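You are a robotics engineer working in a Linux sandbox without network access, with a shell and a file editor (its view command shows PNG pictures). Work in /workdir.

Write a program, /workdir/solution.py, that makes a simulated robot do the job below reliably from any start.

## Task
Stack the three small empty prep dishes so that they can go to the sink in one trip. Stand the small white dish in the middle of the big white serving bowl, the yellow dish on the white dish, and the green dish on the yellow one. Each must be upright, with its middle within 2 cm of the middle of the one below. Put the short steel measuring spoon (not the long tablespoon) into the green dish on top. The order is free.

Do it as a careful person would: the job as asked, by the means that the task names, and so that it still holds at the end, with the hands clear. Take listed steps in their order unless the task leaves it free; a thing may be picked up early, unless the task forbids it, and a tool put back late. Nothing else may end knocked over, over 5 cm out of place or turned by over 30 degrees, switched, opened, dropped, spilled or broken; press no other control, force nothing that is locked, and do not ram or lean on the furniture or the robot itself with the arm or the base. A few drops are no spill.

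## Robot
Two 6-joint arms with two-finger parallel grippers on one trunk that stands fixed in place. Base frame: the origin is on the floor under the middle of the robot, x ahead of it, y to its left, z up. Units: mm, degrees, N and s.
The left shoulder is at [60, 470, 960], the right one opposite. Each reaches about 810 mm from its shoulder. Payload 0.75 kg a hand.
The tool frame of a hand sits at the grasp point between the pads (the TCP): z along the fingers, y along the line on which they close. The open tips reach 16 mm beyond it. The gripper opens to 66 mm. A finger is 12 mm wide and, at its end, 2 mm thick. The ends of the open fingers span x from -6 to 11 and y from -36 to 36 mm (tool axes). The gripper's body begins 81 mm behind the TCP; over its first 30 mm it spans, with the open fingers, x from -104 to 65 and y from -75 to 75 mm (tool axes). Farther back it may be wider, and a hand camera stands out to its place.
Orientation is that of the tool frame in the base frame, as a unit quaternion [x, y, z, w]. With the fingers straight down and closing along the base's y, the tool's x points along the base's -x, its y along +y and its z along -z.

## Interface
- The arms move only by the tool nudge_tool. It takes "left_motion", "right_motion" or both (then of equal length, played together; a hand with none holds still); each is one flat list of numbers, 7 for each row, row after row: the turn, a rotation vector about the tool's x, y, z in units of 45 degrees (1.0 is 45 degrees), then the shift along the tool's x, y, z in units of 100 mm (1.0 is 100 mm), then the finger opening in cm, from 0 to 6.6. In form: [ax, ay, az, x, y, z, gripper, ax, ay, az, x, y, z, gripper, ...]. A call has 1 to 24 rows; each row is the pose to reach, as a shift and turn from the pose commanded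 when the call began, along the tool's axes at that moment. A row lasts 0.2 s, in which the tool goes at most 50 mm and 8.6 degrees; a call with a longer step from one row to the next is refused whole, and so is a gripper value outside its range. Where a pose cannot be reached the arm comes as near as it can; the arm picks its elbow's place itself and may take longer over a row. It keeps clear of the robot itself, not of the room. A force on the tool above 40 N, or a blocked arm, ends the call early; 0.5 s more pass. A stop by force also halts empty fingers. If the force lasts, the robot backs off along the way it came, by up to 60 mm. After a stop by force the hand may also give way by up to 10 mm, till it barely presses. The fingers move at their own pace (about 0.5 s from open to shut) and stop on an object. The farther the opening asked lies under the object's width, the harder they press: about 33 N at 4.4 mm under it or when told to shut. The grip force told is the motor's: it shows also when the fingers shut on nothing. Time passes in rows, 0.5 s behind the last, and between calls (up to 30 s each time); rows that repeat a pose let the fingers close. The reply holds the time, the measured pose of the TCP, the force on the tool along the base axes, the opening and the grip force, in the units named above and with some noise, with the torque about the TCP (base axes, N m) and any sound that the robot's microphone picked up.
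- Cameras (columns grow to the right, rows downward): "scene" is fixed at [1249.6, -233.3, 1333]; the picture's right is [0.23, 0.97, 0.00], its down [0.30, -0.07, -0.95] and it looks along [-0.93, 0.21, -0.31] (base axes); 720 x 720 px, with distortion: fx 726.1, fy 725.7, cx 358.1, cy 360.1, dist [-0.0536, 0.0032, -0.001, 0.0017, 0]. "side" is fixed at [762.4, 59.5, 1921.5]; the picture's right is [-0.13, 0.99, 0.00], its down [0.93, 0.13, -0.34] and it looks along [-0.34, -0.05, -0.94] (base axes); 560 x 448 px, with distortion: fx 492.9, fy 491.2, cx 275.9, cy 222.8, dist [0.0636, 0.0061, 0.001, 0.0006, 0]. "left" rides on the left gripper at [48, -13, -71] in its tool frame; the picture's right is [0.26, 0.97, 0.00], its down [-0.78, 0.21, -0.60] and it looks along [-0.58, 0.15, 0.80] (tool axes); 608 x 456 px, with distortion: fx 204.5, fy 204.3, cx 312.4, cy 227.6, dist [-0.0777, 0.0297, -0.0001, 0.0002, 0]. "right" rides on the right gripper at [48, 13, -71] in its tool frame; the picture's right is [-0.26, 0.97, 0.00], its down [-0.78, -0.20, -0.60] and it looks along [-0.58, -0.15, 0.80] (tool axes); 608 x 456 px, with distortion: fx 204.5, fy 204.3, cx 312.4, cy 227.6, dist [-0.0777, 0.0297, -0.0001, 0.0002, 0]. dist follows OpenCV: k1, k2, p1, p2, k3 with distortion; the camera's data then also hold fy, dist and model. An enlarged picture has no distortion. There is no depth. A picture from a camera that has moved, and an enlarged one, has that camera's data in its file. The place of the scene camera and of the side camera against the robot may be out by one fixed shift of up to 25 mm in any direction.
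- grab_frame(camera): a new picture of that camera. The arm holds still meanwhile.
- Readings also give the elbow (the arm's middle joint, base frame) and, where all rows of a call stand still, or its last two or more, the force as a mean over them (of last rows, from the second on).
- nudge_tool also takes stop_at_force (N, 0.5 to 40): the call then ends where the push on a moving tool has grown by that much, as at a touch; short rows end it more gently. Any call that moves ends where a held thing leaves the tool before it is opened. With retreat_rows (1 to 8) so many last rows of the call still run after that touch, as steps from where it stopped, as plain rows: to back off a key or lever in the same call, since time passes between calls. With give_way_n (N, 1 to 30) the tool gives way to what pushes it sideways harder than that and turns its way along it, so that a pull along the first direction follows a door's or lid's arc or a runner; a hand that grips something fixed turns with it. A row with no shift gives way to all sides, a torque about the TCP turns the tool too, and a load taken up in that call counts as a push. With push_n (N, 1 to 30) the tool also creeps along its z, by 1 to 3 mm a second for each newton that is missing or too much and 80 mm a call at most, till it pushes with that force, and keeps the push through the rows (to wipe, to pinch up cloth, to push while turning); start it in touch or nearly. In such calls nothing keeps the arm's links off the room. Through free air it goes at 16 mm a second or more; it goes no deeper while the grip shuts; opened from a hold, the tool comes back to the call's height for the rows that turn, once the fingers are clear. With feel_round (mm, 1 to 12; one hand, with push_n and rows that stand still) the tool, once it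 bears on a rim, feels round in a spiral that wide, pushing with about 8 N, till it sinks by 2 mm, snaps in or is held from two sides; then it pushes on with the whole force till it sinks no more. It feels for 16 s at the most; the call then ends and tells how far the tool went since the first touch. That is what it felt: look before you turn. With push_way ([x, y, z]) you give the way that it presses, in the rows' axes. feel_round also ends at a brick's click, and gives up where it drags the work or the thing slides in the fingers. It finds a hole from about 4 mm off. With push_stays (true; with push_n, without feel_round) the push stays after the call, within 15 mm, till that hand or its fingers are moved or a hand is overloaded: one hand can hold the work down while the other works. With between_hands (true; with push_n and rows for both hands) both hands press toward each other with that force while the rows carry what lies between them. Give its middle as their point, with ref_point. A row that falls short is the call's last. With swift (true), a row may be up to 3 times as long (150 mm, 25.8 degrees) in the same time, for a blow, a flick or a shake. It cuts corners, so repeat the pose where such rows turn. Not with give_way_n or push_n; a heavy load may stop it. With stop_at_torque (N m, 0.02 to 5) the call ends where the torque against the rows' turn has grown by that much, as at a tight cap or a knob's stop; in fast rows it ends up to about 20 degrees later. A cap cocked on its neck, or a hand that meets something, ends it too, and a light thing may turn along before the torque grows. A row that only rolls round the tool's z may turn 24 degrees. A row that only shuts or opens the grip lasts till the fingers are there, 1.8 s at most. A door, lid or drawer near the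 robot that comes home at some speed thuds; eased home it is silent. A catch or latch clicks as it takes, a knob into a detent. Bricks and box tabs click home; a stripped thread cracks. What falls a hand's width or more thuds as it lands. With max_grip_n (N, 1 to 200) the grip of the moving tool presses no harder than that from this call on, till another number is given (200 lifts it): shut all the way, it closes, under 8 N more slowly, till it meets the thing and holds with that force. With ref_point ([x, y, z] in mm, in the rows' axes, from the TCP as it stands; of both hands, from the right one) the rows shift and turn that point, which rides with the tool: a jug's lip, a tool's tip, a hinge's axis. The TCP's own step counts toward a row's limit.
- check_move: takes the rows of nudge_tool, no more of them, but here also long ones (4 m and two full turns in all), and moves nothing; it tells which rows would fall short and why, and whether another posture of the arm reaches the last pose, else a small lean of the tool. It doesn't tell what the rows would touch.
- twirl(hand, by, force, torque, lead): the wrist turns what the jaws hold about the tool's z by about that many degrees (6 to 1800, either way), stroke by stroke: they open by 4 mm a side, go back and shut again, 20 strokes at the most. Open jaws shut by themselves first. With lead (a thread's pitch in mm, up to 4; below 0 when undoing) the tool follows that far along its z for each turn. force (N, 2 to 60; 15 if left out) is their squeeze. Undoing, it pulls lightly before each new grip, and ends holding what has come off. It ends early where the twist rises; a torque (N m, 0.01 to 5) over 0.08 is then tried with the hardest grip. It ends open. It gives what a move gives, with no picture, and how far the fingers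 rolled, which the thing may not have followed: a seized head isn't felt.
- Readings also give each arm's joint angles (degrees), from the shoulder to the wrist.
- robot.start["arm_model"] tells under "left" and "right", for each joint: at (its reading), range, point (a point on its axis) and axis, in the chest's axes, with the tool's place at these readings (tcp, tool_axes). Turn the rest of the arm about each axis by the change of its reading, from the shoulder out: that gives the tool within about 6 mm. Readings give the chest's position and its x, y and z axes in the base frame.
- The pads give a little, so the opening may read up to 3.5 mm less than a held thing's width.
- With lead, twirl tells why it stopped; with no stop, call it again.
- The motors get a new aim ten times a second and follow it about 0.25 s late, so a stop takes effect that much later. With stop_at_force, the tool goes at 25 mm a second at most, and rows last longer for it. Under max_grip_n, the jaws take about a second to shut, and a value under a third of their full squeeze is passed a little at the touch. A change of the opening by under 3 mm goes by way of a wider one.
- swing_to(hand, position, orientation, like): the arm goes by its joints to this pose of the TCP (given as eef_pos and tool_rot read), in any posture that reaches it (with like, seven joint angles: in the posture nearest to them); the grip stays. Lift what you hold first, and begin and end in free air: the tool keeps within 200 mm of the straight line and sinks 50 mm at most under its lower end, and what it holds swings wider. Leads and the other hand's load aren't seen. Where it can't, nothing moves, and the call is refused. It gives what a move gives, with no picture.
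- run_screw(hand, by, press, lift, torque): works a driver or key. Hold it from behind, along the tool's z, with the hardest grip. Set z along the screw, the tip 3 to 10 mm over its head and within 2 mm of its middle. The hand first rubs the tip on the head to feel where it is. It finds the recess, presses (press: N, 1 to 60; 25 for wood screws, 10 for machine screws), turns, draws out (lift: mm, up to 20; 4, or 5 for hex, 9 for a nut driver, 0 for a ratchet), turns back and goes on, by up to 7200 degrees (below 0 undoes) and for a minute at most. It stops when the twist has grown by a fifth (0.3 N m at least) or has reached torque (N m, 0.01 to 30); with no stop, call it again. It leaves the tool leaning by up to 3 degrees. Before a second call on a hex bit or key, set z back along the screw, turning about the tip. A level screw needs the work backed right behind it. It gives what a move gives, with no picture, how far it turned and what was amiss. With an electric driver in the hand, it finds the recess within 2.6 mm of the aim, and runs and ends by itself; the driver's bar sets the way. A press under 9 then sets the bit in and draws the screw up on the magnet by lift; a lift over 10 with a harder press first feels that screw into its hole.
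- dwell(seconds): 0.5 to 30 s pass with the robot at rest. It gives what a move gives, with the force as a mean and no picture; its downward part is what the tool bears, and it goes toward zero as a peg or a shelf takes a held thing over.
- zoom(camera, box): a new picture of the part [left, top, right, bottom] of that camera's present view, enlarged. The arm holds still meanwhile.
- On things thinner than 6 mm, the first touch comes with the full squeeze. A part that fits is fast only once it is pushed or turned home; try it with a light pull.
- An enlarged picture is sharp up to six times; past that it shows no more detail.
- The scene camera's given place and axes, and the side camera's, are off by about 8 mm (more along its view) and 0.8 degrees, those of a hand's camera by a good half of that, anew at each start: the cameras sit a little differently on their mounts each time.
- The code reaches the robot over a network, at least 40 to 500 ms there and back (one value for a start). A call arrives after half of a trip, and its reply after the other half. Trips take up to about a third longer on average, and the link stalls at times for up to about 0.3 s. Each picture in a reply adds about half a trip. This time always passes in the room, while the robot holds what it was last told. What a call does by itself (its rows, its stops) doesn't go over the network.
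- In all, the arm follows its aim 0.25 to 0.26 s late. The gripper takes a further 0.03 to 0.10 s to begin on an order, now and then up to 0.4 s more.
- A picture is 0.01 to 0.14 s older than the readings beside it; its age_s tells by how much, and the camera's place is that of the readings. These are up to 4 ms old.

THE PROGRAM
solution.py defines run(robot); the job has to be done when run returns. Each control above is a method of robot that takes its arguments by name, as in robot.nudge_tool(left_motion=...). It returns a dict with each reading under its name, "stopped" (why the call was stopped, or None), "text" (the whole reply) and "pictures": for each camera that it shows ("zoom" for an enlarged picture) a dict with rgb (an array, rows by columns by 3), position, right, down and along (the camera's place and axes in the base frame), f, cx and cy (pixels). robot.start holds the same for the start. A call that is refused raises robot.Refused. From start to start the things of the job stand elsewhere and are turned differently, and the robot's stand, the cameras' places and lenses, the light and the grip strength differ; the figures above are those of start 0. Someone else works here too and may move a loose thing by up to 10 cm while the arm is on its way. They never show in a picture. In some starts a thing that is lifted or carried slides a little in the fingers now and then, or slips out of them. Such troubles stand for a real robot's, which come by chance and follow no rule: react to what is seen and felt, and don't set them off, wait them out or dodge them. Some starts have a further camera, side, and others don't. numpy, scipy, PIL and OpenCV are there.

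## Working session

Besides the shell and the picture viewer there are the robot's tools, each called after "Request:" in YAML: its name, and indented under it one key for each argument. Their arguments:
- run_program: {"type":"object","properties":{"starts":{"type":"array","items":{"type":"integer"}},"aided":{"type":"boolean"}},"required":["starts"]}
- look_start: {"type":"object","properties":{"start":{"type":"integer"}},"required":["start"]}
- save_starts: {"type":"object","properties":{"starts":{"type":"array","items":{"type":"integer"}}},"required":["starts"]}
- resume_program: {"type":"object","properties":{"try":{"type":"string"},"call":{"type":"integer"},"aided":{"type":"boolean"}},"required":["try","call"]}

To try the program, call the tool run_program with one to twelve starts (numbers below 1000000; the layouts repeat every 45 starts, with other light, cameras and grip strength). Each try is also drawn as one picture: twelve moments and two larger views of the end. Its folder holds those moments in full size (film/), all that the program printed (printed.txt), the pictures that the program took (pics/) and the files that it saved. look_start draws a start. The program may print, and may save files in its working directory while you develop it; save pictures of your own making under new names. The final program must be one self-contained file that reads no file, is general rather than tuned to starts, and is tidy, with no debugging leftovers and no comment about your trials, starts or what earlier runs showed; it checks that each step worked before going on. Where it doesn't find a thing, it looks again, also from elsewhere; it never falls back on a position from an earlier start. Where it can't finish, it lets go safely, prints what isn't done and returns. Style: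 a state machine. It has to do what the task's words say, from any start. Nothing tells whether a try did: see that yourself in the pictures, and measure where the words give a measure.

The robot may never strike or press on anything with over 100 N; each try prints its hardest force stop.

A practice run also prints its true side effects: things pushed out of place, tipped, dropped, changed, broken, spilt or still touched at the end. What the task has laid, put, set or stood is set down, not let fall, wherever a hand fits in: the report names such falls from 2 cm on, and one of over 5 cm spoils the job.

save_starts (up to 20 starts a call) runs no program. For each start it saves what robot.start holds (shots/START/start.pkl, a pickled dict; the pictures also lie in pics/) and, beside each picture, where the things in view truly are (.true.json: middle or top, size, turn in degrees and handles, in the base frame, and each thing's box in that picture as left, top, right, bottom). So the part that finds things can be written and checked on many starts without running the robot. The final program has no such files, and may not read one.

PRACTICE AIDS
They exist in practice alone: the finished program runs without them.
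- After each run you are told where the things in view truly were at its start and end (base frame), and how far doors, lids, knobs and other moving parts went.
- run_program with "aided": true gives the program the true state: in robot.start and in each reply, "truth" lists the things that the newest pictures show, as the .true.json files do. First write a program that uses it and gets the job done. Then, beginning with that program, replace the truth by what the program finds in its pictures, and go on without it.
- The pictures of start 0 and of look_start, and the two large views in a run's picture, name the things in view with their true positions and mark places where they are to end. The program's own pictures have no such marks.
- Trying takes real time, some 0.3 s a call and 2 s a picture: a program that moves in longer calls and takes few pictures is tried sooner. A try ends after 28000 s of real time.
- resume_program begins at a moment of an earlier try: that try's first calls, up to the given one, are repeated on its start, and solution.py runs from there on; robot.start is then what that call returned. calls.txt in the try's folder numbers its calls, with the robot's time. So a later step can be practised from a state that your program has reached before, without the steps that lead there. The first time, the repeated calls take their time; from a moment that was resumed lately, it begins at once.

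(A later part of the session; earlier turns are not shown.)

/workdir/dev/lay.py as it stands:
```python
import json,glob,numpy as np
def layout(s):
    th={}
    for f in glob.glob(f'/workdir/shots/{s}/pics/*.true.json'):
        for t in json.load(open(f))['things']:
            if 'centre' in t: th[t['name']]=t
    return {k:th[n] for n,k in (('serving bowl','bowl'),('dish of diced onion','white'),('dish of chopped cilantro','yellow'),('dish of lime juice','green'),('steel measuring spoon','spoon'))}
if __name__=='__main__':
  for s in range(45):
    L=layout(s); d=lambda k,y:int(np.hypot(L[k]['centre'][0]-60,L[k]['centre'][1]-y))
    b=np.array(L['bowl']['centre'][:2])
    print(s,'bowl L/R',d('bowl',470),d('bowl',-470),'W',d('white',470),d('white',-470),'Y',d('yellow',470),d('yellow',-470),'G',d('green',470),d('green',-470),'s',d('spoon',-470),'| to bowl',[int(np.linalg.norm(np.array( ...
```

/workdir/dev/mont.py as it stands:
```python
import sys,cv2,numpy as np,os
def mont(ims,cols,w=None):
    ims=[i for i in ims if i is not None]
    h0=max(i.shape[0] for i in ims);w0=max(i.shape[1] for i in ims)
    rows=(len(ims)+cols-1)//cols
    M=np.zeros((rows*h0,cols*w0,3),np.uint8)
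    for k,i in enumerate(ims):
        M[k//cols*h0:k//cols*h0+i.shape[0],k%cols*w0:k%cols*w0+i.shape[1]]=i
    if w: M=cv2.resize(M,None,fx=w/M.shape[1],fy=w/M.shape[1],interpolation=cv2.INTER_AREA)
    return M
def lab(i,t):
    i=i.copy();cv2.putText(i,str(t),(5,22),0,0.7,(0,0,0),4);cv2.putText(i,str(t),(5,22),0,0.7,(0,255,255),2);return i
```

```bash
cd /workdir && cat src/c_plan.py src/d_vision.py
```

```text
# ---------------------------------------------------------------------------------------- planning

APPROACH_OPENING = 30.0
UNFIT = 100.0  # a plan that costs this much breaks a limit
AROUND = turn(UP, np.arange(0, 360, 5))
BOWL_PULL = 38.0
BOWL_GRIPS = shift([119, 0, -18]) @ turn(LEFT, 195) @ turn(UP, [-90, 90]) @ shift(-FINGERTIP)


def box_points(low, high):
    grid = np.stack(np.meshgrid(*[np.linspace(a, b, int((b - a) / 16) + 2) for a, b in zip(low, high)]), -1).reshape(-1, 3)
    return grid[(np.isclose(grid, low) | np.isclose(grid, high)).sum(1) >= 2]


def body_points(hand):
    """The edges of the gripper's rail, camera, camera arm, motor and wrist in the tool frame."""
    y = -13 * SIDE[hand]
    boxes = [((-20, -75, -96), (20, 75, -79)), ((45, y - 10, -88), (65, y + 10, -67)), ((20, y - 10, -98), (55, y + 10, -88)),
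             ((-110, -25, -135), (-60, 25, -95)), ((-32, -35, -220), (32, 35, -92))]
    return np.vstack([box_points(*box) for box in boxes])


def finger_corners(opening, behind):
    """For each finger, the four corners of its section at these distances behind the tip."""
    flanks = np.maximum(-1.5 - 0.35 * behind, -29), 8.4 + 0.2 * behind
    faces = 0.35 + 0.1 * behind, np.minimum(2.4 + 0.44 * behind, 23)
    return np.array([[[x, side * (opening / 2 + y), FINGERTIP[2] - behind] for x in flanks for y in faces]
                     for side in (-1, 1)]).transpose(0, 3, 1, 2)


def section_distance(section):
    """Distance to the wall of a round thing, as a table over radius and height."""
    wall = np.vstack([np.linspace(a, b, 40) for a, b in zip(section, section[1:])])
    return cKDTree(wall).query(np.moveaxis(np.mgrid[0:190, -160:60], 0, -1))[0] - 3


BODY = {hand: body_points(hand) for hand in HANDS}
FINGERS = finger_corners(APPROACH_OPENING, np.array([0, 8, 16, 26, 38, 50, 65])).reshape(-1, 3)
WALL_DISTANCE = {"bowl": section_distance(BOWL_SECTION), "dish": section_distance(DISH_SECTION)}
DISH_POINTS = apply(AROUND[::6], np.array([[DISH_RADIUS, 0, 0], [DISH_WALL, 0, -DISH_HEIGHT]])).reshape(-1, 3)
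BOWL_POINTS = apply(AROUND[::2], np.insert(BOWL_SECTION, 1, 0, 1)).reshape(-1, 3)
SPOON_POINTS = np.vstack([SPOON_HEAD + apply(AROUND[::9], SPOON_HEAD_RADIUS * AHEAD[None])[:, 0], SPOON_HEAD * FLAT,
                          np.c_[SPOON_HANDLE[:, 0], 0 * SPOON_HANDLE[:, 0], SPOON_HANDLE[:, 1]]])


def shape_points(name):
    return {"spoon": SPOON_POINTS, "bowl": BOWL_POINTS}.get(name, DISH_POINTS)


def clearance(points, things):
    """The least distance of each set of points from the walls of these bowls and dishes."""
    least = np.full(points.shape[:-2], 60.0)
    for name, pose in things.items():
        if name != "spoon":
            local = points - place(pose)
            radius = np.clip(np.hypot(local[..., 0], local[..., 1]) + 0.5, 0, 189).astype(int)
            height = np.clip(local[..., 2] + 160.5, 0, 219).astype(int)
            least = np.minimum(least, WALL_DISTANCE["bowl" if name == "bowl" else "dish"][radius, height].min(-1))
    return least


def squeeze(room, tight, ample):
    """A cost that grows as the room shrinks from ample to tight, and leaps if there is less."""
    return (np.maximum(ample - room, 0) / (ample - tight)) ** 2 + UNFIT * (room < tight) * (1 + (tight - room) / 10)


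def posture_cost(hand, poses):
    joints = joints_for(hand, poses)
    margin = np.degrees(np.minimum(joints - JOINT_RANGE[0], JOINT_RANGE[1] - joints)).min(-1)
    return (3 * squeeze(STRETCH - norm(wrist(hand, poses)), 0, 50) + squeeze(margin, 0, 12)
            + 0.1 * joints[..., 5] ** 2 + 0.3 * joints[..., 3] ** 2)


def grips(name):
    """Tool poses in the frame of a thing that hold it, each with a cost."""
    options = []
    if name == "spoon":
        for x in (8, -4, -16):
            for tilt in (-20, -10, 0, 10, 20, 30):
                for roll in (-12, 0, 12):
                    tool = turn(AHEAD, roll) @ turn(LEFT, tilt) @ turn(AHEAD, 180)
                    tip = np.array([x, 0, np.interp(x, *SPOON_HANDLE.T[:2])])
                    tip += tool[:3, 2] * min(11, tip[2] - 3 - 6 * abs(tool[2, 0])) / -tool[2, 2]
                    cost = (tilt / 30) ** 2 + (roll / 12) ** 2 + ((x - 8) / 24) ** 2
                    options.append((shift(tip) @ tool @ shift(-FINGERTIP), cost))
    else:
        for side in (-1, 1):
            for tilt in range(10, 56, 3):
                for depth in (18, 15, 12):
                    tip = np.array([depth * np.tan(np.radians(tilt)) / 2, side * DISH_WALL, -depth])
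                    cost = ((tilt - 10) / 30) ** 2 + (max(tilt - 45, 0) / 6) ** 2 + ((18 - depth) / 5) ** 2
                    options.append((shift(tip) @ turn(LEFT, 180 - tilt) @ shift(-FINGERTIP), cost))
    return sorted(options, key=lambda option: option[1])


def berths(name, support, support_name):
    """The poses, with their costs, in which a thing may be let go on its support."""
    if name == "spoon":
        options = []
        for pitch in (32, 40, 48):
            for roll in (-25, 0, 25):
                for head in (20, 12):
                    lying = shift([head, 0, SPOON_HEAD_RADIUS + 2 - DISH_DEPTH]) @ turn(LEFT, pitch) @ turn(AHEAD, roll)
                    cost = ((pitch - 32) / 14) ** 2 + (roll / 25) ** 2 + (20 - head) / 16
                    options.append((lying @ shift(-SPOON_HEAD), cost))
    else:
        height = DISH_HEIGHT - (BOWL_DEPTH if support_name == "bowl" else 0)
        options = [(shift((height + gap) * UP), gap / 2) for gap in (0, 4, 8)]
    poses = np.concatenate([support @ AROUND @ pose for pose, _ in options])
    return poses, np.repeat([cost for _, cost in options], len(AROUND))


def stances(name, pose):
    """The poses that a thing cannot be told from, with their costs."""
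    if name == "spoon":
        return pose @ turn(UP, [-8, 0, 8]), np.array([1.0, 0.0, 1.0])
    return pose @ AROUND, np.zeros(len(AROUND))


class Planner:
    """Chooses tool poses that the arm reaches well and whose way down from above is free."""

    def __init__(self, things, clutter):
        self.things, self.clutter = things, clutter

    def crowding(self, hand, name, tools, grip):
        ways = raised(hand, tools[:, None], np.array([0.0, 12, 25, 40, 60, 85, 120]))
        others = {other: pose for other, pose in self.things.items() if other != name}
        body, fingers = apply(ways, BODY[hand]), apply(ways, FINGERS)
        load = apply(ways[:, 1:] @ np.linalg.inv(grip), shape_points(name))
        room = np.minimum(clearance(body, others), body[..., 2].min(-1) - COUNTER - 5).min(1)
        cost = 4 * squeeze(room, 3, 22) + 2 * squeeze(clearance(fingers, others).min(1), 2, 14)
        return cost + squeeze(clearance(load, others).min(1), 0, 6) + 3 * self.clutter.under(body[:, 0])

    def cheapest(self, hand, name, grip, poses, costs, limit=UNFIT):
        """The best tool pose that holds the thing by this grip in one of these poses, and its cost."""
        tools = poses @ grip
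        near = norm(wrist(hand, tools)) < STRETCH + (0 if limit <= UNFIT else np.inf)
        if not near.any():
            return None, np.inf
        tools = tools[near]
        costs = costs[near] + posture_cost(hand, tools)
        order, best = np.argsort(costs), (None, np.inf)
        for batch in np.split(order, range(12, len(order), 12)):
            if not costs[batch[0]] < min(best[1], limit):
                break
            total = costs[batch] + self.crowding(hand, name, tools[batch], grip)
            if total.min() < min(best[1], limit):
                best = tools[batch[total.argmin()]], total.min()
        return best

    def transfer(self, name, start, goals, hands=HANDS):
        """The cheapest way to take a thing from start to one of the goals: cost, hand, grip, pick pose."""
        best = (UNFIT, None, None, None)
        for hand in hands:
            for grip, cost in grips(name):
                pick, more = self.cheapest(hand, name, grip, *stances(name, start), best[0] - cost)
                if cost + more < best[0]:
                    cost += more + self.cheapest(hand, name, grip, *goals, best[0] - cost - more)[1]
                    if cost < best[0]:
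                        best = (cost, hand, grip, pick)
        return best


# ------------------------------------------------------------------------------------------ vision

# How strongly a step in red, green and blue, and any step in brightness, speaks for an edge of a thing.
EDGE = {"white": (-0.5, -0.5, 1.0, 0.7), "bowl": (-0.5, -0.5, 1.0, 0.4), "yellow": (0.4, 0.4, -0.8, 0.0),
        "green": (-1.3, 0.8, -0.1, 0.0), "bright": (0.4, 0.4, 0.2, 0.0), "dark": (-0.4, -0.4, -0.2, 0.0)}
RIM_ROUNDING, FOOT_RADIUS, SHOULDER_RADIUS, GLAZE_RADIUS = 2.5, 42.5, 43.3, 42.0


def ramp(value, low, high):
    return np.clip((value - low) / (high - low), 0, 1)


class View:
    """A picture with its camera, and a record of what stands in the way."""

    def __init__(self, picture, correction=np.eye(4)):
        self.rgb = cv2.GaussianBlur(np.asarray(picture["rgb"], np.float32), (0, 0), 0.7)
        camera = shift(np.array(picture["position"], float))
        camera[:3, :3] = np.array([picture["right"], picture["down"], picture["along"]]).T
        self.camera = correction @ camera
        self.focal = np.array([picture["f"], picture.get("fy", picture["f"])])
        self.centre = np.array([picture["cx"], picture["cy"]])
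        self.distortion = list(picture.get("dist", np.zeros(5)))[:4]
        self.depth = np.full(self.rgb.shape[:2], 1e5, np.float32)
        self.counter = np.array([1.3, 1.07, 0.63])

    @property
    def eye(self):
        return place(self.camera)

    def project(self, points):
        local = (points - self.eye) @ self.camera[:3, :3]
        x, y = np.moveaxis(np.clip(local[..., :2] / np.maximum(local[..., 2:], 1e-3), -2.5, 2.5), -1, 0)
        k1, k2, p1, p2 = self.distortion
        r = x * x + y * y
        gain = 1 + k1 * np.minimum(r, 4) + k2 * np.minimum(r, 4) ** 2
        return np.stack([x * gain + 2 * p1 * x * y + p2 * (r + 2 * x * x),
                         y * gain + 2 * p2 * x * y + p1 * (r + 2 * y * y)], -1) * self.focal + self.centre

    @staticmethod
    def sample(image, pixels):
        pixels = pixels.astype(np.float32).reshape(len(pixels), -1, 2)
        return cv2.remap(image, pixels[..., 0], pixels[..., 1], cv2.INTER_LINEAR, borderMode=cv2.BORDER_REPLICATE)

    def sees(self, points):
        pixels, size = self.project(points), np.array(self.depth.shape[::-1])
        column, row = np.moveaxis(np.clip(pixels, 0, size - 1).astype(int), -1, 0)
        return ((pixels > 3) & (pixels < size - 4)).all(-1) & (norm(points - self.eye) < self.depth[row, column])

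    def cover(self, points):
        """Note that the convex body with these corners hides what lies behind it."""
        mask = np.zeros(self.depth.shape, np.uint8)
        cv2.fillConvexPoly(mask, cv2.convexHull(self.project(points).astype(np.int32)), 1)
        mask = cv2.dilate(mask, np.ones((7, 7), np.uint8)) > 0
        self.depth[mask] = np.minimum(self.depth[mask], norm(points - self.eye).mean())

    def cover_fingers(self, tool, opening):
        for finger in finger_corners(opening, np.arange(0, 80, 8)):
            for near, far in zip(finger, finger[1:]):
                self.cover(apply(tool, np.vstack([near, far])))


def edge_set(points, tangents, outward, look, keep=slice(None)):
    return np.hstack([points, tangents, outward, np.tile(EDGE[look], (len(points), 1))])[keep]


def outline(name, eye):
    """The edges of a dish or the bowl as seen from eye, in its own frame."""
    distance, height = norm(eye * FLAT), eye[2]
    radial = (turn(UP, bearing(eye) + 2.5) @ AROUND)[:, :3, 0]
    tangent = np.cross(UP, radial)

    def contour(radius, z, toward):
        middle = radial * radius + z * UP
        side = unit(np.cross(tangent, middle - eye))
        side *= np.sign((side * toward).sum(1))[:, None]
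        return middle + RIM_ROUNDING * side, tangent, side

    near = radial @ eye > (BOWL_RADIUS if name == "bowl" else DISH_RADIUS)
    outward = radial - UP * np.where(near, 1, -1)[:, None] * np.sign(height)
    if name == "bowl":
        return edge_set(*contour(BOWL_RADIUS - RIM_ROUNDING, -RIM_ROUNDING, outward), name)
    edges = [edge_set(*contour(FOOT_RADIUS - RIM_ROUNDING, RIM_ROUNDING - DISH_HEIGHT, radial - UP), name,
                      near != (height < -DISH_HEIGHT))]
    if name == "white":
        edges.append(edge_set(*contour(DISH_WALL, -RIM_ROUNDING, radial + UP), name, near != (height > 0)))
        edges.append(edge_set(*contour(DISH_WALL, -RIM_ROUNDING, UP - radial), "bright", near & (height > 5)))
    else:
        inward = UP * np.where(near, 1, -1)[:, None] - radial
        edges.append(edge_set(radial * GLAZE_RADIUS, tangent, inward, name, near | (height > 0.35 * distance)))
    if distance > DISH_RADIUS + 15:
        z = np.r_[-4, -7, np.linspace(-14, 4 - DISH_HEIGHT, 9)]
        radius = np.interp(z, [-DISH_HEIGHT, -10, -8], [FOOT_RADIUS, SHOULDER_RADIUS, DISH_RADIUS])
        for side in (-1, 1):
            normal = turn(UP, bearing(eye) + side * np.degrees(np.arccos(radius / distance)))[:, :3, 0]
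            points = normal * radius[:, None] + z[:, None] * UP
            at_rim = points + (eye - points) * (-z / np.maximum(height - z, 1))[:, None]
            edges.append(edge_set(points, np.tile(UP, (len(z), 1)), normal, name,
                                  (norm(at_rim * FLAT) > DISH_RADIUS - 0.5) | (height < 0)))
    return np.vstack(edges)


def fingertip_outline(view, tool, opening):
    """The edges of both fingertips in the tool frame."""
    edges = []
    for finger in finger_corners(opening, np.array([0, 24])):
        corners = finger.reshape(-1, 3)
        hull = cv2.convexHull(view.project(apply(tool, corners)).astype(np.float32), returnPoints=False)[:, 0]
        for a, b in zip(corners[hull], corners[np.roll(hull, 1)]):
            if max(a[2], b[2]) > FINGERTIP[2] - 1:
                points = a + (b - a) * np.linspace(0.12, 0.88, int(norm(b - a) / 1.5))[:, None]
                edges.append(edge_set(points, 0 * points + b - a, points - corners.mean(0), "dark"))
    return np.vstack(edges)


def edge_offsets(view, pose, edges, reach):
    """Search across each edge: its normal in the picture, the pixels to the best step, and how clear that is."""
    points, tangents, outward = (edges[:, i:i + 3] for i in (0, 3, 6))
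    pixels = view.project(apply(pose, points))
    along = unit(view.project(apply(pose, points + 0.2 * unit(tangents))) - pixels)
    across = along[:, ::-1] * [1, -1]
    across *= np.sign(((view.project(apply(pose, points + 0.2 * unit(outward))) - pixels) * across).sum(1))[:, None]
    steps = np.arange(-reach - 1.5, reach + 1.6, 0.5)
    line = pixels[:, None] + across[:, None] * steps[:, None]
    profile = sum(view.sample(view.rgb, line + along[:, None] * side) for side in (-1.5, 0, 1.5)) / 3
    change = (profile[:, :-4] - profile[:, 4:]) / (profile.mean((1, 2), keepdims=True) + 10)
    response = (change / view.counter * edges[:, None, 9:12]).sum(2) + edges[:, 12:] * np.abs(change.mean(2))
    left, middle, right, steps = response[:, :-2], response[:, 1:-1], response[:, 2:], steps[3:-3]
    peaks = np.maximum(middle, 0) * (middle >= left) * (middle >= right)
    best = np.arange(len(edges)), (peaks * np.exp(-(steps / reach) ** 2)).argmax(1)
    fine = (right - left)[best] / np.maximum((2 * middle - left - right)[best], 1e-6) / 4
    return across, steps[best[1]] + np.clip(fine, -0.5, 0.5), peaks[best] ** 2 / (peaks[best] ** 2 + 0.06 ** 2)


@dataclass
class Sighting:
    pose: np.ndarray
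    quality: float  # the share of the visible outline that lies on an edge in the picture
    score: float


def fit_edges(view, edges_for, guess, doubt, start, reaches=(8, 6, 4, 3, 2, 2)):
    """Move an outline from start onto the picture's edges. doubt: mm and degrees by which guess may be off."""
    stiffness = 1 / np.r_[doubt[:3], np.radians([doubt[3], doubt[3], 0.01])] ** 2
    pose = start
    for reach in reaches:
        edges = edges_for(pose)
        if len(edges) < 14:
            return None
        across, offset, clarity = edge_offsets(view, pose, edges, reach)
        points = apply(pose, edges[:, :3])
        moves = [*np.eye(3), *[np.cross(axis, points - place(pose)) / 50 for axis in np.eye(3)]]
        slopes = np.stack([((view.project(points + 0.1 * move) - view.project(points)) * across).sum(1) for move in moves], 1)
        slopes *= [10, 10, 10, 500, 500, 500]
        back, spread, step = twist(pose, guess), max(reach / 3, 0.6), np.zeros(6)
        for width in (3, 1.5, 1, 1):
            weight = clarity / (1 + ((offset - slopes @ step) / (width * spread)) ** 2) ** 2 / (2 * spread) ** 2
            step = np.linalg.solve(slopes.T * weight @ slopes + np.diag(stiffness), slopes.T * weight @ offset + stiffness * back)
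        pose = moved(pose, step)
    support = (clarity * np.exp(-((offset - slopes @ step) / 1.2) ** 2)).sum()
    return Sighting(pose, support / len(edges), support / (len(edges) + 12) - 0.01 * stiffness @ (back - step) ** 2)


def best_fit(view, edges_for, guess, doubt, step):
    """The best fit from starts all round the guess, so many mm from it."""
    offsets = np.vstack([np.zeros(3), step * np.eye(3), -step * np.eye(3), 1.2 * step * (np.mgrid[:2, :2, :2].reshape(3, -1).T * 2 - 1)])
    fits = [fit_edges(view, edges_for, guess, doubt, shift(offset) @ guess) for offset in offsets]
    return max((fit for fit in fits if fit), key=lambda fit: fit.score, default=Sighting(guess, 0.0, 0.0))


def track(view, name, guess, millimetres=10.0, degrees=4.0):
    """Measure a dish or the bowl near its guessed pose."""
    def edges_for(pose):
        edges = outline(name, place(relative(pose, view.camera)))
        return edges[view.sees(apply(pose, edges[:, :3]))]

    return best_fit(view, edges_for, guess, [millimetres] * 3 + [degrees], min(0.6 * millimetres, 7))


def fingertips(view, tool, opening):
    """Where the picture shows the tool to be."""
    edges = fingertip_outline(view, tool, opening)
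    return best_fit(view, lambda pose: edges, tool, [6, 6, 6, 0.01], 4)
```

```bash
cd /workdir && cat src/e_search.py src/f_job.py
```

```text
# ------------------------------------------------------------------------------------------ search

WORK_AREA = (180, 830), (-640, 640)


def counter_grid(step, area=WORK_AREA):
    """Points on the counter, as rows along x and columns along y."""
    (x0, x1), (y0, y1) = area
    return np.stack(np.broadcast_arrays(*np.ogrid[x0:x1:step, y0:y1:step], COUNTER), -1)


def counter_colour(view):
    """The counter's colour in this camera, free of its brightness."""
    points = counter_grid(12, ((330, 720), (-420, 420))).reshape(-1, 3)
    colours = view.sample(view.rgb, view.project(points[view.sees(points)]))[:, 0] + 3
    return np.median(colours / colours.mean(1, keepdims=True), 0)


def colour_maps(view):
    """How surely each pixel is white, yellow or green, judged against the counter's colour."""
    red, green, blue = np.moveaxis(np.log((view.rgb + 3) / view.counter), -1, 0)
    lit = ramp(view.rgb.mean(2) / np.percentile(view.rgb.mean(2), 85), 0.15, 0.3)
    maps = {"white": ramp(blue - red, 0.04, 0.16) * ramp(blue - red, 0.8, 0.6) * ramp(green - red, 0.32, 0.2) * lit,
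            "yellow": ramp(red - blue, 0.5, 0.9), "green": ramp(green - red, 0.18, 0.35)}
    return {colour: share.astype(np.float32) for colour, share in maps.items()}


def ring(radius, z, degrees):
    return turn(UP, np.array(degrees, float))[:, :3, 0] * radius + z * UP


def colour_match(view, name, middles):
    """How well the colours fit an upright dish or bowl with the middle of its rim at each of these points."""
    maps = colour_maps(view)
    facing = shift(middles) @ turn(UP, bearing(view.eye - middles))

    def share(colour, *rings):
        points = apply(facing, np.vstack(rings))
        seen = view.sees(points)
        values = view.sample(maps[colour], view.project(points))
        return np.where(seen.mean(1) > 0.35, (values * seen).sum(1) / np.maximum(seen.sum(1), 1), 0.5)

    far, near = range(90, 271, 30), range(-60, 61, 20)
    if name == "bowl":
        inside = share("white", ring(108, 0, range(0, 360, 15)), ring(75, 0, range(0, 360, 30)))
        return inside * (1 - share("white", ring(142, 0, far), ring(142, -BOWL_HEIGHT, near)))
    wall = share(name, *[ring(43, z, range(-50, 51, 25)) for z in (-8, -22, -36)])
    beyond = share(name, ring(57, 0, far), ring(57, -DISH_HEIGHT, near))
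    if name == "white":
        wall *= 1 - np.minimum(2 * sum(share(other, ring(44, -3, range(-100, 101, 20))) for other in DISHES[1:]), 1)
    return share("white", ring(30, 0, range(0, 360, 40))) * wall * (1 - beyond)


def search(view, name, level, slack=10.0, area=WORK_AREA):
    """Find a dish or the bowl anywhere in the picture, its rim near this level; None if it is not there."""
    middles = counter_grid(12 if name == "bowl" else 7, area).reshape(-1, 3) * FLAT + level * UP
    middles = middles[view.sees(middles)]
    if not len(middles):
        return None
    match, found = colour_match(view, name, middles), []
    for _ in range(3):
        if match.max() < 0.35:
            break
        middle = middles[match.argmax()]
        match[norm(middles - middle) < 40] = 0
        seen = track(view, name, shift(middle), slack, 4)
        seen.score *= colour_match(view, name, place(seen.pose)[None])[0]
        if seen.score > 0.25 and abs(seen.pose[2, 3] - level) < 3 * slack and lean(seen.pose) < 12:
            found.append(seen)
    return max(found, key=lambda seen: seen.score, default=None)


def find_spoon(view, level, area=WORK_AREA):
    return None


class Clutter:
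    def add(self, view):
        pass

    def under(self, points):
        return 0

    def free_spots(self, radius):
        return counter_grid(20, ((320, 600), (-250, 250))).reshape(-1, 3)


# --------------------------------------------------------------------------------------------- job

ORDER = DISHES + ("spoon",)
SUPPORT = dict(zip(ORDER, ("bowl",) + DISHES))
RESTING_LEVEL = {"bowl": COUNTER + BOWL_HEIGHT, "spoon": COUNTER, **dict.fromkeys(DISHES, COUNTER + DISH_HEIGHT)}
# Places of the left hand (mirrored for the right) that overlook the counter: position, bearing, tilt.
LOOKOUTS = (([290, 290, 1250], -15, 15), ([380, 170, 1200], -35, 25), ([330, 430, 1250], 5, 20), ([250, 220, 1230], -40, 0))
GOOD_FIT = 0.45
HOVER = 40.0
MAX_PICKS, MAX_STEPS = 7, 160


class State(Enum):
    SURVEY = auto()
    INSPECT = auto()
    LOCATE = auto()
    PLAN = auto()
    PULL_BOWL = auto()
    APPROACH = auto()
    GRASP = auto()
    CARRY = auto()
    SET_DOWN = auto()
    RECOVER = auto()
    FINISH = auto()


def tool_pose(position, heading, tilt):
    return shift(np.array(position, float)) @ turn(UP, heading) @ turn(LEFT, 180 - tilt)


def around(pose, radius):
    return tuple((middle - radius, middle + radius) for middle in place(pose)[:2])


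class Job:
    """The state machine. Each state is the method of its name and returns the next state."""

    def __init__(self, robot):
        self.robot = robot
        self.arms = {hand: Arm(robot, hand) for hand in HANDS}
        self.arm = self.arms["left"]
        self.mounts, self.tints = {}, {}  # per camera: how far it sits off, how it shows the counter
        self.things, self.clutter = {}, Clutter()
        self.planner = Planner(self.things, self.clutter)
        self.stack = {}  # the poses, in the bowl's frame, of what has been seen to be in its place
        self.name = None  # the thing in work
        self.grip = None  # the tool's pose in that thing's frame
        self.stopover = None  # where it is to be set down on the way, if one grip cannot do it all
        self.berth = None  # the pose in which it is to be let go, in its support's frame
        self.holding = self.delivered = self.bowl_pulled = False
        self.picks = dict.fromkeys(ORDER, 0)

    def run(self):
        state = State.SURVEY
        for _ in range(MAX_STEPS):
            try:
                state = getattr(self, state.name.lower())()
            except (Stopped, self.robot.Refused) as trouble:
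                print(f"{state.name}: {trouble}")
                state = State.RECOVER
            if state is State.FINISH:
                break
        self.finish()

    # ---- seeing

    def look(self, camera=None, box=None):
        """A new view; a hand's camera is set right by where it shows the fingertips."""
        camera = camera or self.arm.hand
        reply = self.robot.zoom(camera=camera, box=box) if box else self.robot.grab_frame(camera=camera)
        picture = reply["pictures"]["zoom" if box else camera]
        view = View(picture)
        if camera in HANDS:
            arm = self.arms[camera]
            best = self.mounts.get(camera, Sighting(np.eye(4), 0, 0))
            if not box and arm.opening > WIDE_OPEN - 2 and best.quality < 0.9:
                tips = fingertips(view, arm.pose, arm.opening)
                if tips.quality > max(best.quality, 0.6):
                    best = self.mounts[camera] = Sighting(relative(tips.pose, arm.pose), tips.quality, tips.score)
            view = View(picture, arm.pose @ best.pose @ np.linalg.inv(arm.pose))
            view.cover_fingers(arm.pose, arm.opening)
        if camera not in self.tints:
            self.tints[camera] = counter_colour(view)
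        view.counter = self.tints[camera]
        return view

    def find(self, view, name, slack=10.0, area=WORK_AREA):
        """Search a view for a thing on the counter and note its pose."""
        if name == "spoon":
            seen = find_spoon(view, COUNTER, area)
        else:
            seen = search(view, name, RESTING_LEVEL[name], slack, area)
        if seen:
            self.note(name, seen.pose)
        return seen

    def measure(self, view, name, millimetres=10.0, degrees=4.0):
        """Measure a thing afresh near where it is known to be."""
        if name == "spoon":
            return self.find(view, name, area=around(self.things[name], 90))
        seen = track(view, name, self.things[name], millimetres, degrees)
        if seen.quality < GOOD_FIT:
            return None
        self.note(name, seen.pose)
        return seen

    def note(self, name, pose):
        self.things[name] = pose
        if name == "bowl":
            self.things.update({stacked: pose @ local for stacked, local in self.stack.items()})

    def seek(self, name):
        """Look for a thing from one place after another."""
        for lookout in LOOKOUTS:
            for hand in sorted(HANDS, key=lambda hand: hand != self.arm.hand):
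                self.use(hand)
                self.go_to_lookout(lookout)
                if self.find(self.look(), name):
                    return True
            if self.find(self.look("scene"), name, slack=20):
                return True
        print(f"The {name} is not to be seen.")
        return False

    # ---- moving

    def headroom(self, tool):
        """How far the tool must rise from this pose to pass over everything, with what it holds."""
        points = [BODY[self.arm.hand], FINGERS]
        if self.holding:
            points.append(apply(np.linalg.inv(self.grip), shape_points(self.name)))
        tops = [pose[2, 3] + 35 * (name == "spoon") for name, pose in self.things.items() if name != self.name or not self.holding]
        return max(tops + [COUNTER + BOWL_HEIGHT]) + 20 - apply(tool, np.vstack(points))[:, 2].min()

    def above(self, tool, at_least=0.0):
        return raised(self.arm.hand, tool, max(self.headroom(tool), at_least))

    def rise(self):
        height = self.headroom(self.arm.pose)
        if height > 3:
            self.arm.line(*raised(self.arm.hand, self.arm.pose, np.linspace(0, height + 3, 5)[1:]))

    def travel(self, goal, jaws=None):
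        self.rise()
        self.arm.jaws = self.arm.jaws if jaws is None else jaws
        self.arm.swing(goal)

    def go_to_lookout(self, lookout=LOOKOUTS[0]):
        (x, y, z), heading, tilt = lookout
        side = SIDE[self.arm.hand]
        self.travel(within_reach(self.arm.hand, tool_pose([x, y * side, z], heading * side, tilt)), WIDE_OPEN)

    def go_to_vantage(self, pose, height, aside=0.0):
        """Point the open fingers at a thing from so high above it, as steeply as the arm can."""
        hand = self.arm.hand
        for tilt in range(15, 61, 3):
            tool = tool_pose(place(pose), bearing(place(pose) - SHOULDER[hand]) + aside, tilt)
            tool = tool @ shift(-UP * height / np.cos(np.radians(tilt)))
            if norm(wrist(hand, tool)) < STRETCH - 25:
                break
        self.travel(self.above(tool), WIDE_OPEN)

    def use(self, hand):
        """Work with this hand from now on; the other one waits at its lookout."""
        if hand != self.arm.hand:
            self.go_to_lookout()
            self.arm = self.arms[hand]

    def hand_for(self, pose):
        """The nearer hand, or the one at work if it is not much farther."""
        return min(HANDS, key=lambda hand: norm(place(pose) - SHOULDER[hand]) - 90 * (hand == self.arm.hand))

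    def grips_something(self):
        return 1.8 < self.arm.opening < 16

    def let_go(self):
        self.arm.grip(APPROACH_OPENING if self.name != "spoon" else 20.0)
        self.holding = False
        self.arm.line(raised(self.arm.hand, self.arm.pose, 30.0), pace=10)
        self.rise()

    # ---- planning

    def goals(self):
        """The poses in which the thing in work may be let go next."""
        if self.stopover is not None:
            return self.stopover @ AROUND, np.zeros(len(AROUND))
        return berths(self.name, self.things[SUPPORT[self.name]], SUPPORT[self.name])

    def plan_stopover(self, goals):
        """A free spot on the counter that one grip reaches and another goes on from."""
        name, best = self.name, (UNFIT, None, None, None)
        spots = self.clutter.free_spots(85) * FLAT + RESTING_LEVEL[name] * UP
        others = [(pose, 230 if other == "bowl" else 150) for other, pose in self.things.items() if other != name]
        spots = spots[np.all([norm((spots - place(pose)) * FLAT) > room for pose, room in others], 0)]
        for _ in range(6):
            if not len(spots):
                break
            spot = spots[np.max([norm(spots - SHOULDER[hand]) for hand in HANDS], 0).argmin()]
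            spots = spots[norm(spots - spot) > 60]
            for heading in range(0, 360, 60) if name == "spoon" else [0]:
                resting = shift(spot) @ turn(UP, heading)
                onward = self.planner.transfer(name, resting, goals)[0]
                if onward < best[0]:
                    cost, *plan = self.planner.transfer(name, self.things[name], stances(name, resting))
                    if onward + cost < best[0]:
                        best, self.stopover = (onward + cost, *plan), resting
        return best

    # ---- states

    def survey(self):
        """Look over the counter with both hands and note what is where."""
        views = []
        for hand in HANDS:
            self.arm = self.arms[hand]
            self.go_to_lookout()
        for hand in HANDS:
            views.append(self.look(hand))
            self.clutter.add(views[-1])
        for name in ("bowl",) + ORDER:
            found = [seen for seen in (self.find(view, name) for view in views) if seen]
            if found:
                self.note(name, max(found, key=lambda seen: seen.score).pose)
        self.arm = self.arms["left"]
        return State.INSPECT

    def inspect(self):
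        """Look into the bowl, check what was put there last, and choose what is next."""
        if "bowl" not in self.things and not self.seek("bowl"):
            return State.FINISH
        self.use(self.hand_for(self.things["bowl"]))
        for aside in (0, 25, -25):
            self.go_to_vantage(self.things["bowl"], 190, aside)
            view = self.look()
            if not (self.measure(view, "bowl", 15) or self.find(view, "bowl")):
                del self.things["bowl"]
                return State.INSPECT
            if not self.delivered or self.check_delivery(view):
                break
        self.delivered = False
        self.name = next((name for name in ORDER if name not in self.stack), None)
        return State.LOCATE if self.name else State.FINISH

    def check_delivery(self, view):
        """Find the thing just let go over the stack; it counts as done if it stands as it should."""
        name, support = self.name, self.things[SUPPORT[self.name]]
        self.things[name] = support @ self.berth
        if name != "spoon":
            if not self.measure(view, name, 8, 5):
                return False
            off = relative(support @ shift(self.berth[2, 3] * UP), self.things[name])
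            if norm(place(off) * FLAT) > 13 or abs(off[2, 3]) > 14 or lean(off) > 9:
                return True
        self.stack[name] = relative(self.things["bowl"], self.things[name])
        return True

    def locate(self):
        """Take a close look at the thing to be fetched."""
        name = self.name
        if name not in self.things and not self.seek(name):
            return State.FINISH
        self.use(self.hand_for(self.things[name]))
        self.go_to_vantage(self.things[name], 170)
        view = self.look()
        self.clutter.add(view)
        if self.measure(view, name, 15) or self.find(view, name):
            return State.PLAN
        del self.things[name]
        return State.LOCATE

    def plan(self):
        """Choose hand and grip: straight to the stack, else by a stopover, else with the bowl drawn nearer."""
        self.stopover = None
        goals = self.goals()
        _, hand, self.grip, pick = self.planner.transfer(self.name, self.things[self.name], goals)
        if hand is None:
            _, hand, self.grip, pick = self.plan_stopover(goals)
        if hand is None:
            if not self.stack and not self.bowl_pulled:
                return State.PULL_BOWL
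            print(f"No way is free to bring the {self.name} to its place.")
            return State.FINISH
        self.use(hand)
        self.things[self.name] = pick @ np.linalg.inv(self.grip)
        return State.APPROACH

    def pull_bowl(self):
        """Pinch the bowl's rim and slide it a little toward the nearer arm."""
        self.bowl_pulled = True
        bowl = shift(place(self.things["bowl"]))
        self.use(min(HANDS, key=lambda hand: norm(place(bowl) - SHOULDER[hand])))
        hand = self.arm.hand
        facing = bowl @ turn(UP, bearing(SHOULDER[hand] - place(bowl)) + np.arange(-40, 41, 10))
        others = {name: pose for name, pose in self.things.items() if name != "bowl"}
        room = clearance(apply(facing @ shift(BOWL_PULL * AHEAD), BOWL_POINTS), others)
        costs = 4 * squeeze(room, 4, 20) + (np.arange(-40, 41, 10) / 20) ** 2
        options = [(*self.planner.cheapest(hand, "bowl", grip, facing, costs), grip) for grip in BOWL_GRIPS]
        tool, _, grip = min(options, key=lambda option: option[1])
        if tool is None:
            return State.PLAN
        self.things["bowl"] = tool @ np.linalg.inv(grip)
        self.travel(self.above(tool, 60), 40.0)
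        before = self.things["bowl"]
        if self.measure(self.look(), "bowl", 8, 2) and apart(before, self.things["bowl"]) < 20:
            tool = self.things["bowl"] @ grip
            self.arm.settle(raised(hand, tool, HOVER))
            self.arm.settle(tool)
            self.arm.grip(0.0)
            if self.grips_something():
                pull = shift(BOWL_PULL * self.things["bowl"][:3, 0] * FLAT)
                self.arm.line(pull @ self.arm.pose, pace=4, touching=True)
                self.note("bowl", pull @ self.things["bowl"])
            self.let_go()
        else:
            self.bowl_pulled = False
        return State.INSPECT

    def approach(self):
        """Come down on the thing, measuring it anew on the way, till the fingers straddle it."""
        arm, name = self.arm, self.name
        planned = self.things[name]
        self.travel(self.above(planned @ self.grip), APPROACH_OPENING)
        for height in (HOVER + 35, HOVER, 0.0):
            arm.settle(raised(arm.hand, self.things[name] @ self.grip, height), 4.0 if height else 2.5)
            before = self.things[name]
            if height == 0 and name == "spoon":
                break
            if not self.measure(self.look(), name, 8) and height <= HOVER:
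                return State.LOCATE
            if apart(planned, self.things[name]) > 25 or (height == 0 and apart(before, self.things[name]) > 9):
                return State.LOCATE
        return State.GRASP

    def grasp(self):
        """Shut the fingers and lift; the opening tells whether the thing came along."""
        self.picks[self.name] += 1
        if self.picks[self.name] > MAX_PICKS:
            print(f"The {self.name} cannot be held.")
            return State.FINISH
        self.arm.grip(0.0)
        if not self.grips_something():
            self.let_go()
            return State.LOCATE
        self.holding = True
        self.arm.line(raised(self.arm.hand, self.arm.pose, 25.0), pace=7)
        return State.CARRY if self.feel_and_see(self.look()) else State.RECOVER

    def feel_and_see(self, view):
        """Check that the thing is still held, and measure how."""
        if not self.grips_something():
            return False
        if self.name != "spoon":
            seen = track(view, self.name, self.arm.pose @ np.linalg.inv(self.grip), 6, 6)
            if seen.quality > GOOD_FIT:
                self.grip = relative(seen.pose, self.arm.pose)
        self.things[self.name] = self.arm.pose @ np.linalg.inv(self.grip)
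        view.cover(apply(self.things[self.name], shape_points(self.name)))
        return True

    def carry(self):
        """Bring the thing over its place, and see that the place is where it was."""
        tool, _ = self.planner.cheapest(self.arm.hand, self.name, self.grip, *self.goals(), limit=np.inf)
        goal = tool @ np.linalg.inv(self.grip)
        if self.stopover is not None:
            self.berth = goal
            self.travel(self.above(tool, HOVER))
            return State.SET_DOWN
        support = SUPPORT[self.name]
        self.berth = relative(self.things[support], goal)
        over = self.above(tool, 70)
        self.travel(shift(-60 * unit(wrist(self.arm.hand, over) * FLAT)) @ over)
        view, before = self.look(), self.things["bowl"]
        if not self.feel_and_see(view):
            return State.RECOVER
        if not (self.measure(view, "bowl", 10, 3) or self.find(view, "bowl")):
            print("bowl not seen")
        return State.CARRY if apart(before, self.things["bowl"]) > 20 else State.SET_DOWN

    def set_down(self):
        """Lower the thing onto its support, measuring both once more, and let go when it stands."""
        arm, name = self.arm, self.name
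        support = SUPPORT[name] if self.stopover is None else None

        def goal():
            return (self.things[support] @ self.berth if support else self.berth) @ self.grip

        near = 45.0 if name == "spoon" else 22.0
        arm.line(self.above(goal(), near), raised(arm.hand, goal(), near), pace=12)
        view = self.look()
        if not self.feel_and_see(view):
            return State.RECOVER
        if support:
            self.measure(view, support, 4, 2)
        arm.settle(raised(arm.hand, goal(), near - 8), pace=5)
        arm.line(raised(arm.hand, goal(), 6.0), pace=6)
        arm.line(shift(-3 * UP) @ goal(), pace=3, touching=True)
        self.things[name] = goal() @ np.linalg.inv(self.grip)
        self.let_go()
        self.delivered = support is not None
        return State.INSPECT if support else State.LOCATE

    def recover(self):
        """After a stop or a lost hold: go on with what is still held, else look for it again."""
        self.arm.send([self.arm.command] * 2)
        if self.holding and self.grips_something():
            return State.CARRY
        self.let_go()
        return State.INSPECT

    def finish(self):
        for hand in HANDS:
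            self.arm = self.arms[hand]
            self.go_to_lookout()
        missing = [name for name in ORDER if name not in self.stack]
        print("Not in place: " + ", ".join(missing) if missing else "The dishes are stacked and the spoon is in the green one.")


def run(robot):
    Job(robot).run()
```

```bash
cd /workdir && cat dev/hook.py dev/env.py dev/build.sh
```

```text
# ======== dev hook
import pickle, time, traceback
NAMES={'serving bowl':'bowl','dish of diced onion':'white','dish of chopped cilantro':'yellow','dish of lime juice':'green','steel measuring spoon':'spoon'}
np.set_printoptions(suppress=True,precision=1,linewidth=220)
class Spy:
    def __init__(s,robot):
        s.r=robot; s.start=robot.start; s.Refused=robot.Refused; s.log=[]; s.T={}; s.n=0; s.job=None; s.state=''; s.out=open('out.txt','w'); s.upd(robot.start); s.t=0
    def upd(s,r):
        for t in r.get('truth',[]):
            if t['name'] in NAMES and 'centre' in t: s.T[NAMES[t['name']]]=t
    def tp(s,k):
        t=s.T[k]; return shift(np.array(t['centre'],float)+UP*{'bowl':50,'spoon':-9}.get(k,23))@turn(UP,t['yaw'] if k=='spoon' else 0)
    def say(s,*a): print(s.n,*a,file=s.out,flush=True)
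    def __getattr__(s,name):
        def f(**kw):
            r=getattr(s.r,name)(**kw); s.n+=1; s.upd(r); j=s.job; s.t=r.get('time_s',s.t)
            s.log.append(dict(n=s.n,call=name,kw=kw,state=s.state,name=j.name,hand=j.arm.hand,holding=j.holding,grip=j.grip,things=dict(j.things),mounts={k:v.pose for k,v in j.mounts.items()},tints=dict(j.tints),T=dict(s.T),r={k:v for k,v in r.items() if k not in('pictures','truth')}))
            if r.get('stopped') or 'thud' in r['text']: s.say('  TEXT',r.get('stopped'),[l for l in r['text'].split('\n') if 'ound' in l or 'thud' in l])
            return r
        return f
def run(robot):
    global find_spoon
    spy=Spy(robot); job=spy.job=Job(spy); moves=[]
    if SPOON_TRUTH: find_spoon=lambda view,level,area=None: Sighting(spy.tp('spoon'),1,1)
    def wrap_state(st):
        f=getattr(job,st.name.lower())
        def g():
            spy.state=st.name; nx=f(); k=job.name; a=job.arm; x=''
            if k in spy.T: x='%s tilt %s'%(spy.T[k]['centre'],spy.T[k]['tilt'])
            if st is State.PLAN and job.grip is not None: x+=' tilt %.0f tip %s stop %s'%(180-lean(job.grip),apply(job.grip,FINGERTIP[None])[0],None if job.stopover is None else place(job.stopover))
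            spy.say('t%.0f'%spy.t,st.name,k,a.hand,'->',nx and nx.name,'open',a.opening,x); return nx
        setattr(job,st.name.lower(),g)
    for st in State: wrap_state(st)
    def wrap_see(nm):
        f=getattr(job,nm)
        def g(view,name,*a,**k):
            r=f(view,name,*a,**k)
            spy.say('   ',nm,name,'MISS' if not r else 'q%.2f s%.2f err %s tilt %s'%(r.quality,r.score,place(r.pose)-place(spy.tp(name)) if name in spy.T else place(r.pose),np.degrees(r.pose[:2,2]))); return r
        setattr(job,nm,g)
    wrap_see('find'); wrap_see('measure')
    fs=job.feel_and_see
    def g(view):
        r=fs(view); k=job.name; spy.say('    held',r,'open',job.arm.opening,'tip',apply(job.grip,FINGERTIP[None])[0],'tilt %.0f'%(180-lean(job.grip)),'err',place(job.things[k])-place(spy.tp(k)) if k in spy.T else '',np.degrees(job.things[k][:2,2]),spy.T.get(k,{}).get('tilt')); return r
    job.feel_and_see=g
    for a in job.arms.values():
        def mk(a,f):
            def g(path,touching=False):
                p0=a.pose; f(path,touching); moves.append(dict(n=spy.n,h=a.hand,state=spy.state,touch=touching,p0=p0,want=pose_for(a.hand,path[-1])[0],pose=a.pose,cmd=a.command,model=a.model.copy(),path=np.array(path)))
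            return g
        a.follow=mk(a,a.follow)
    try: job.run()
    except Exception: print(traceback.format_exc()[-900:])
    pickle.dump((spy.log,moves),open('log.pkl','wb'))
import sys,time,pickle,json,glob,os;sys.path.insert(0,'/workdir/dev')
from lay import layout
from mont import mont,lab
for f in sorted(glob.glob('/workdir/src/[a-e]_*.py')): exec(compile(open(f).read(),f,'exec'))
np.set_printoptions(suppress=True,precision=1,linewidth=220)
def tpose(k,t):
    c=np.array(t['centre'],float); return shift(c+UP*{'bowl':50,'spoon':-9}.get(k,23))@turn(UP,t['yaw'] if k=='spoon' else 0)
def poses(s): return {k:tpose(k,t) for k,t in layout(s).items()}
def start(s): return pickle.load(open(f'/workdir/shots/{s}/start.pkl','rb'))
def rpose(r,h):
    p=shift(np.array(r[h+'_eef_pos'],float)); p[:3,:3]=Rotation.from_quat(r[h+'_tool_rot']).as_matrix(); return p
def canvas(v,z=1,g=.75): return cv2.resize((255*(np.clip(v.rgb[...,::-1],0,255)/255)**g).astype(np.uint8),None,fx=z,fy=z,interpolation=cv2.INTER_CUBIC)
def dots(im,v,pose,edges,z=1):
    if len(edges)==0: return im
    a,o,c=edge_offsets(v,pose,edges,2)
    for u,oo,cc in zip(v.project(apply(pose,edges[:,:3])),o,c): cv2.circle(im,tuple(np.round((u+.5)*z-.5).astype(int)),1+(z>2),(255,0,0) if abs(oo)<1 and cc>.4 else (0,0,255),-1)
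    return im
def show(im,v,name,pose,z=1):
    e=outline(name,place(relative(pose,v.camera))); return dots(im,v,pose,e[v.sees(apply(pose,e[:,:3]))],z)
def runlog(run):
    d=glob.glob(f'/workdir/runs/{run}*')[0]; L,M=pickle.load(open(d+'/log.pkl','rb'))
    fs=iter(sorted((f for f in glob.glob(d+'/pics/*.png') if '/000_' not in f),key=lambda f:int(os.path.basename(f).split('_')[0])))
    for e in L:
        e['dir']=d
        if e['call'] in('grab_frame','zoom'): e['file']=next(fs)
    return L,M
def picture(e):
    f=e['file']; p=json.load(open(f[:-3]+'json')); p['rgb']=cv2.imread(f)[...,::-1]; return p
def logview(e):
    p=picture(e); h=e['kw']['camera']; L=e
    if h not in HANDS: return View(p)
    cam=View(p).camera; return p,h
def rect(v,c,half=90,step=.5,z=8):
    g=np.stack(np.broadcast_arrays(*np.ogrid[c[0]-half:c[0]+half:step,c[1]-half:c[1]+half:step],910.+z),-1); return v.sample(v.rgb,v.project(g))
cd /workdir; cat src/[a-f]_*.py > solution.py
if [ "$1" = dev ]; then echo "SPOON_TRUTH=${2:-False}" >> solution.py; cat dev/hook.py >> solution.py; fi
python -c "import solution"
```

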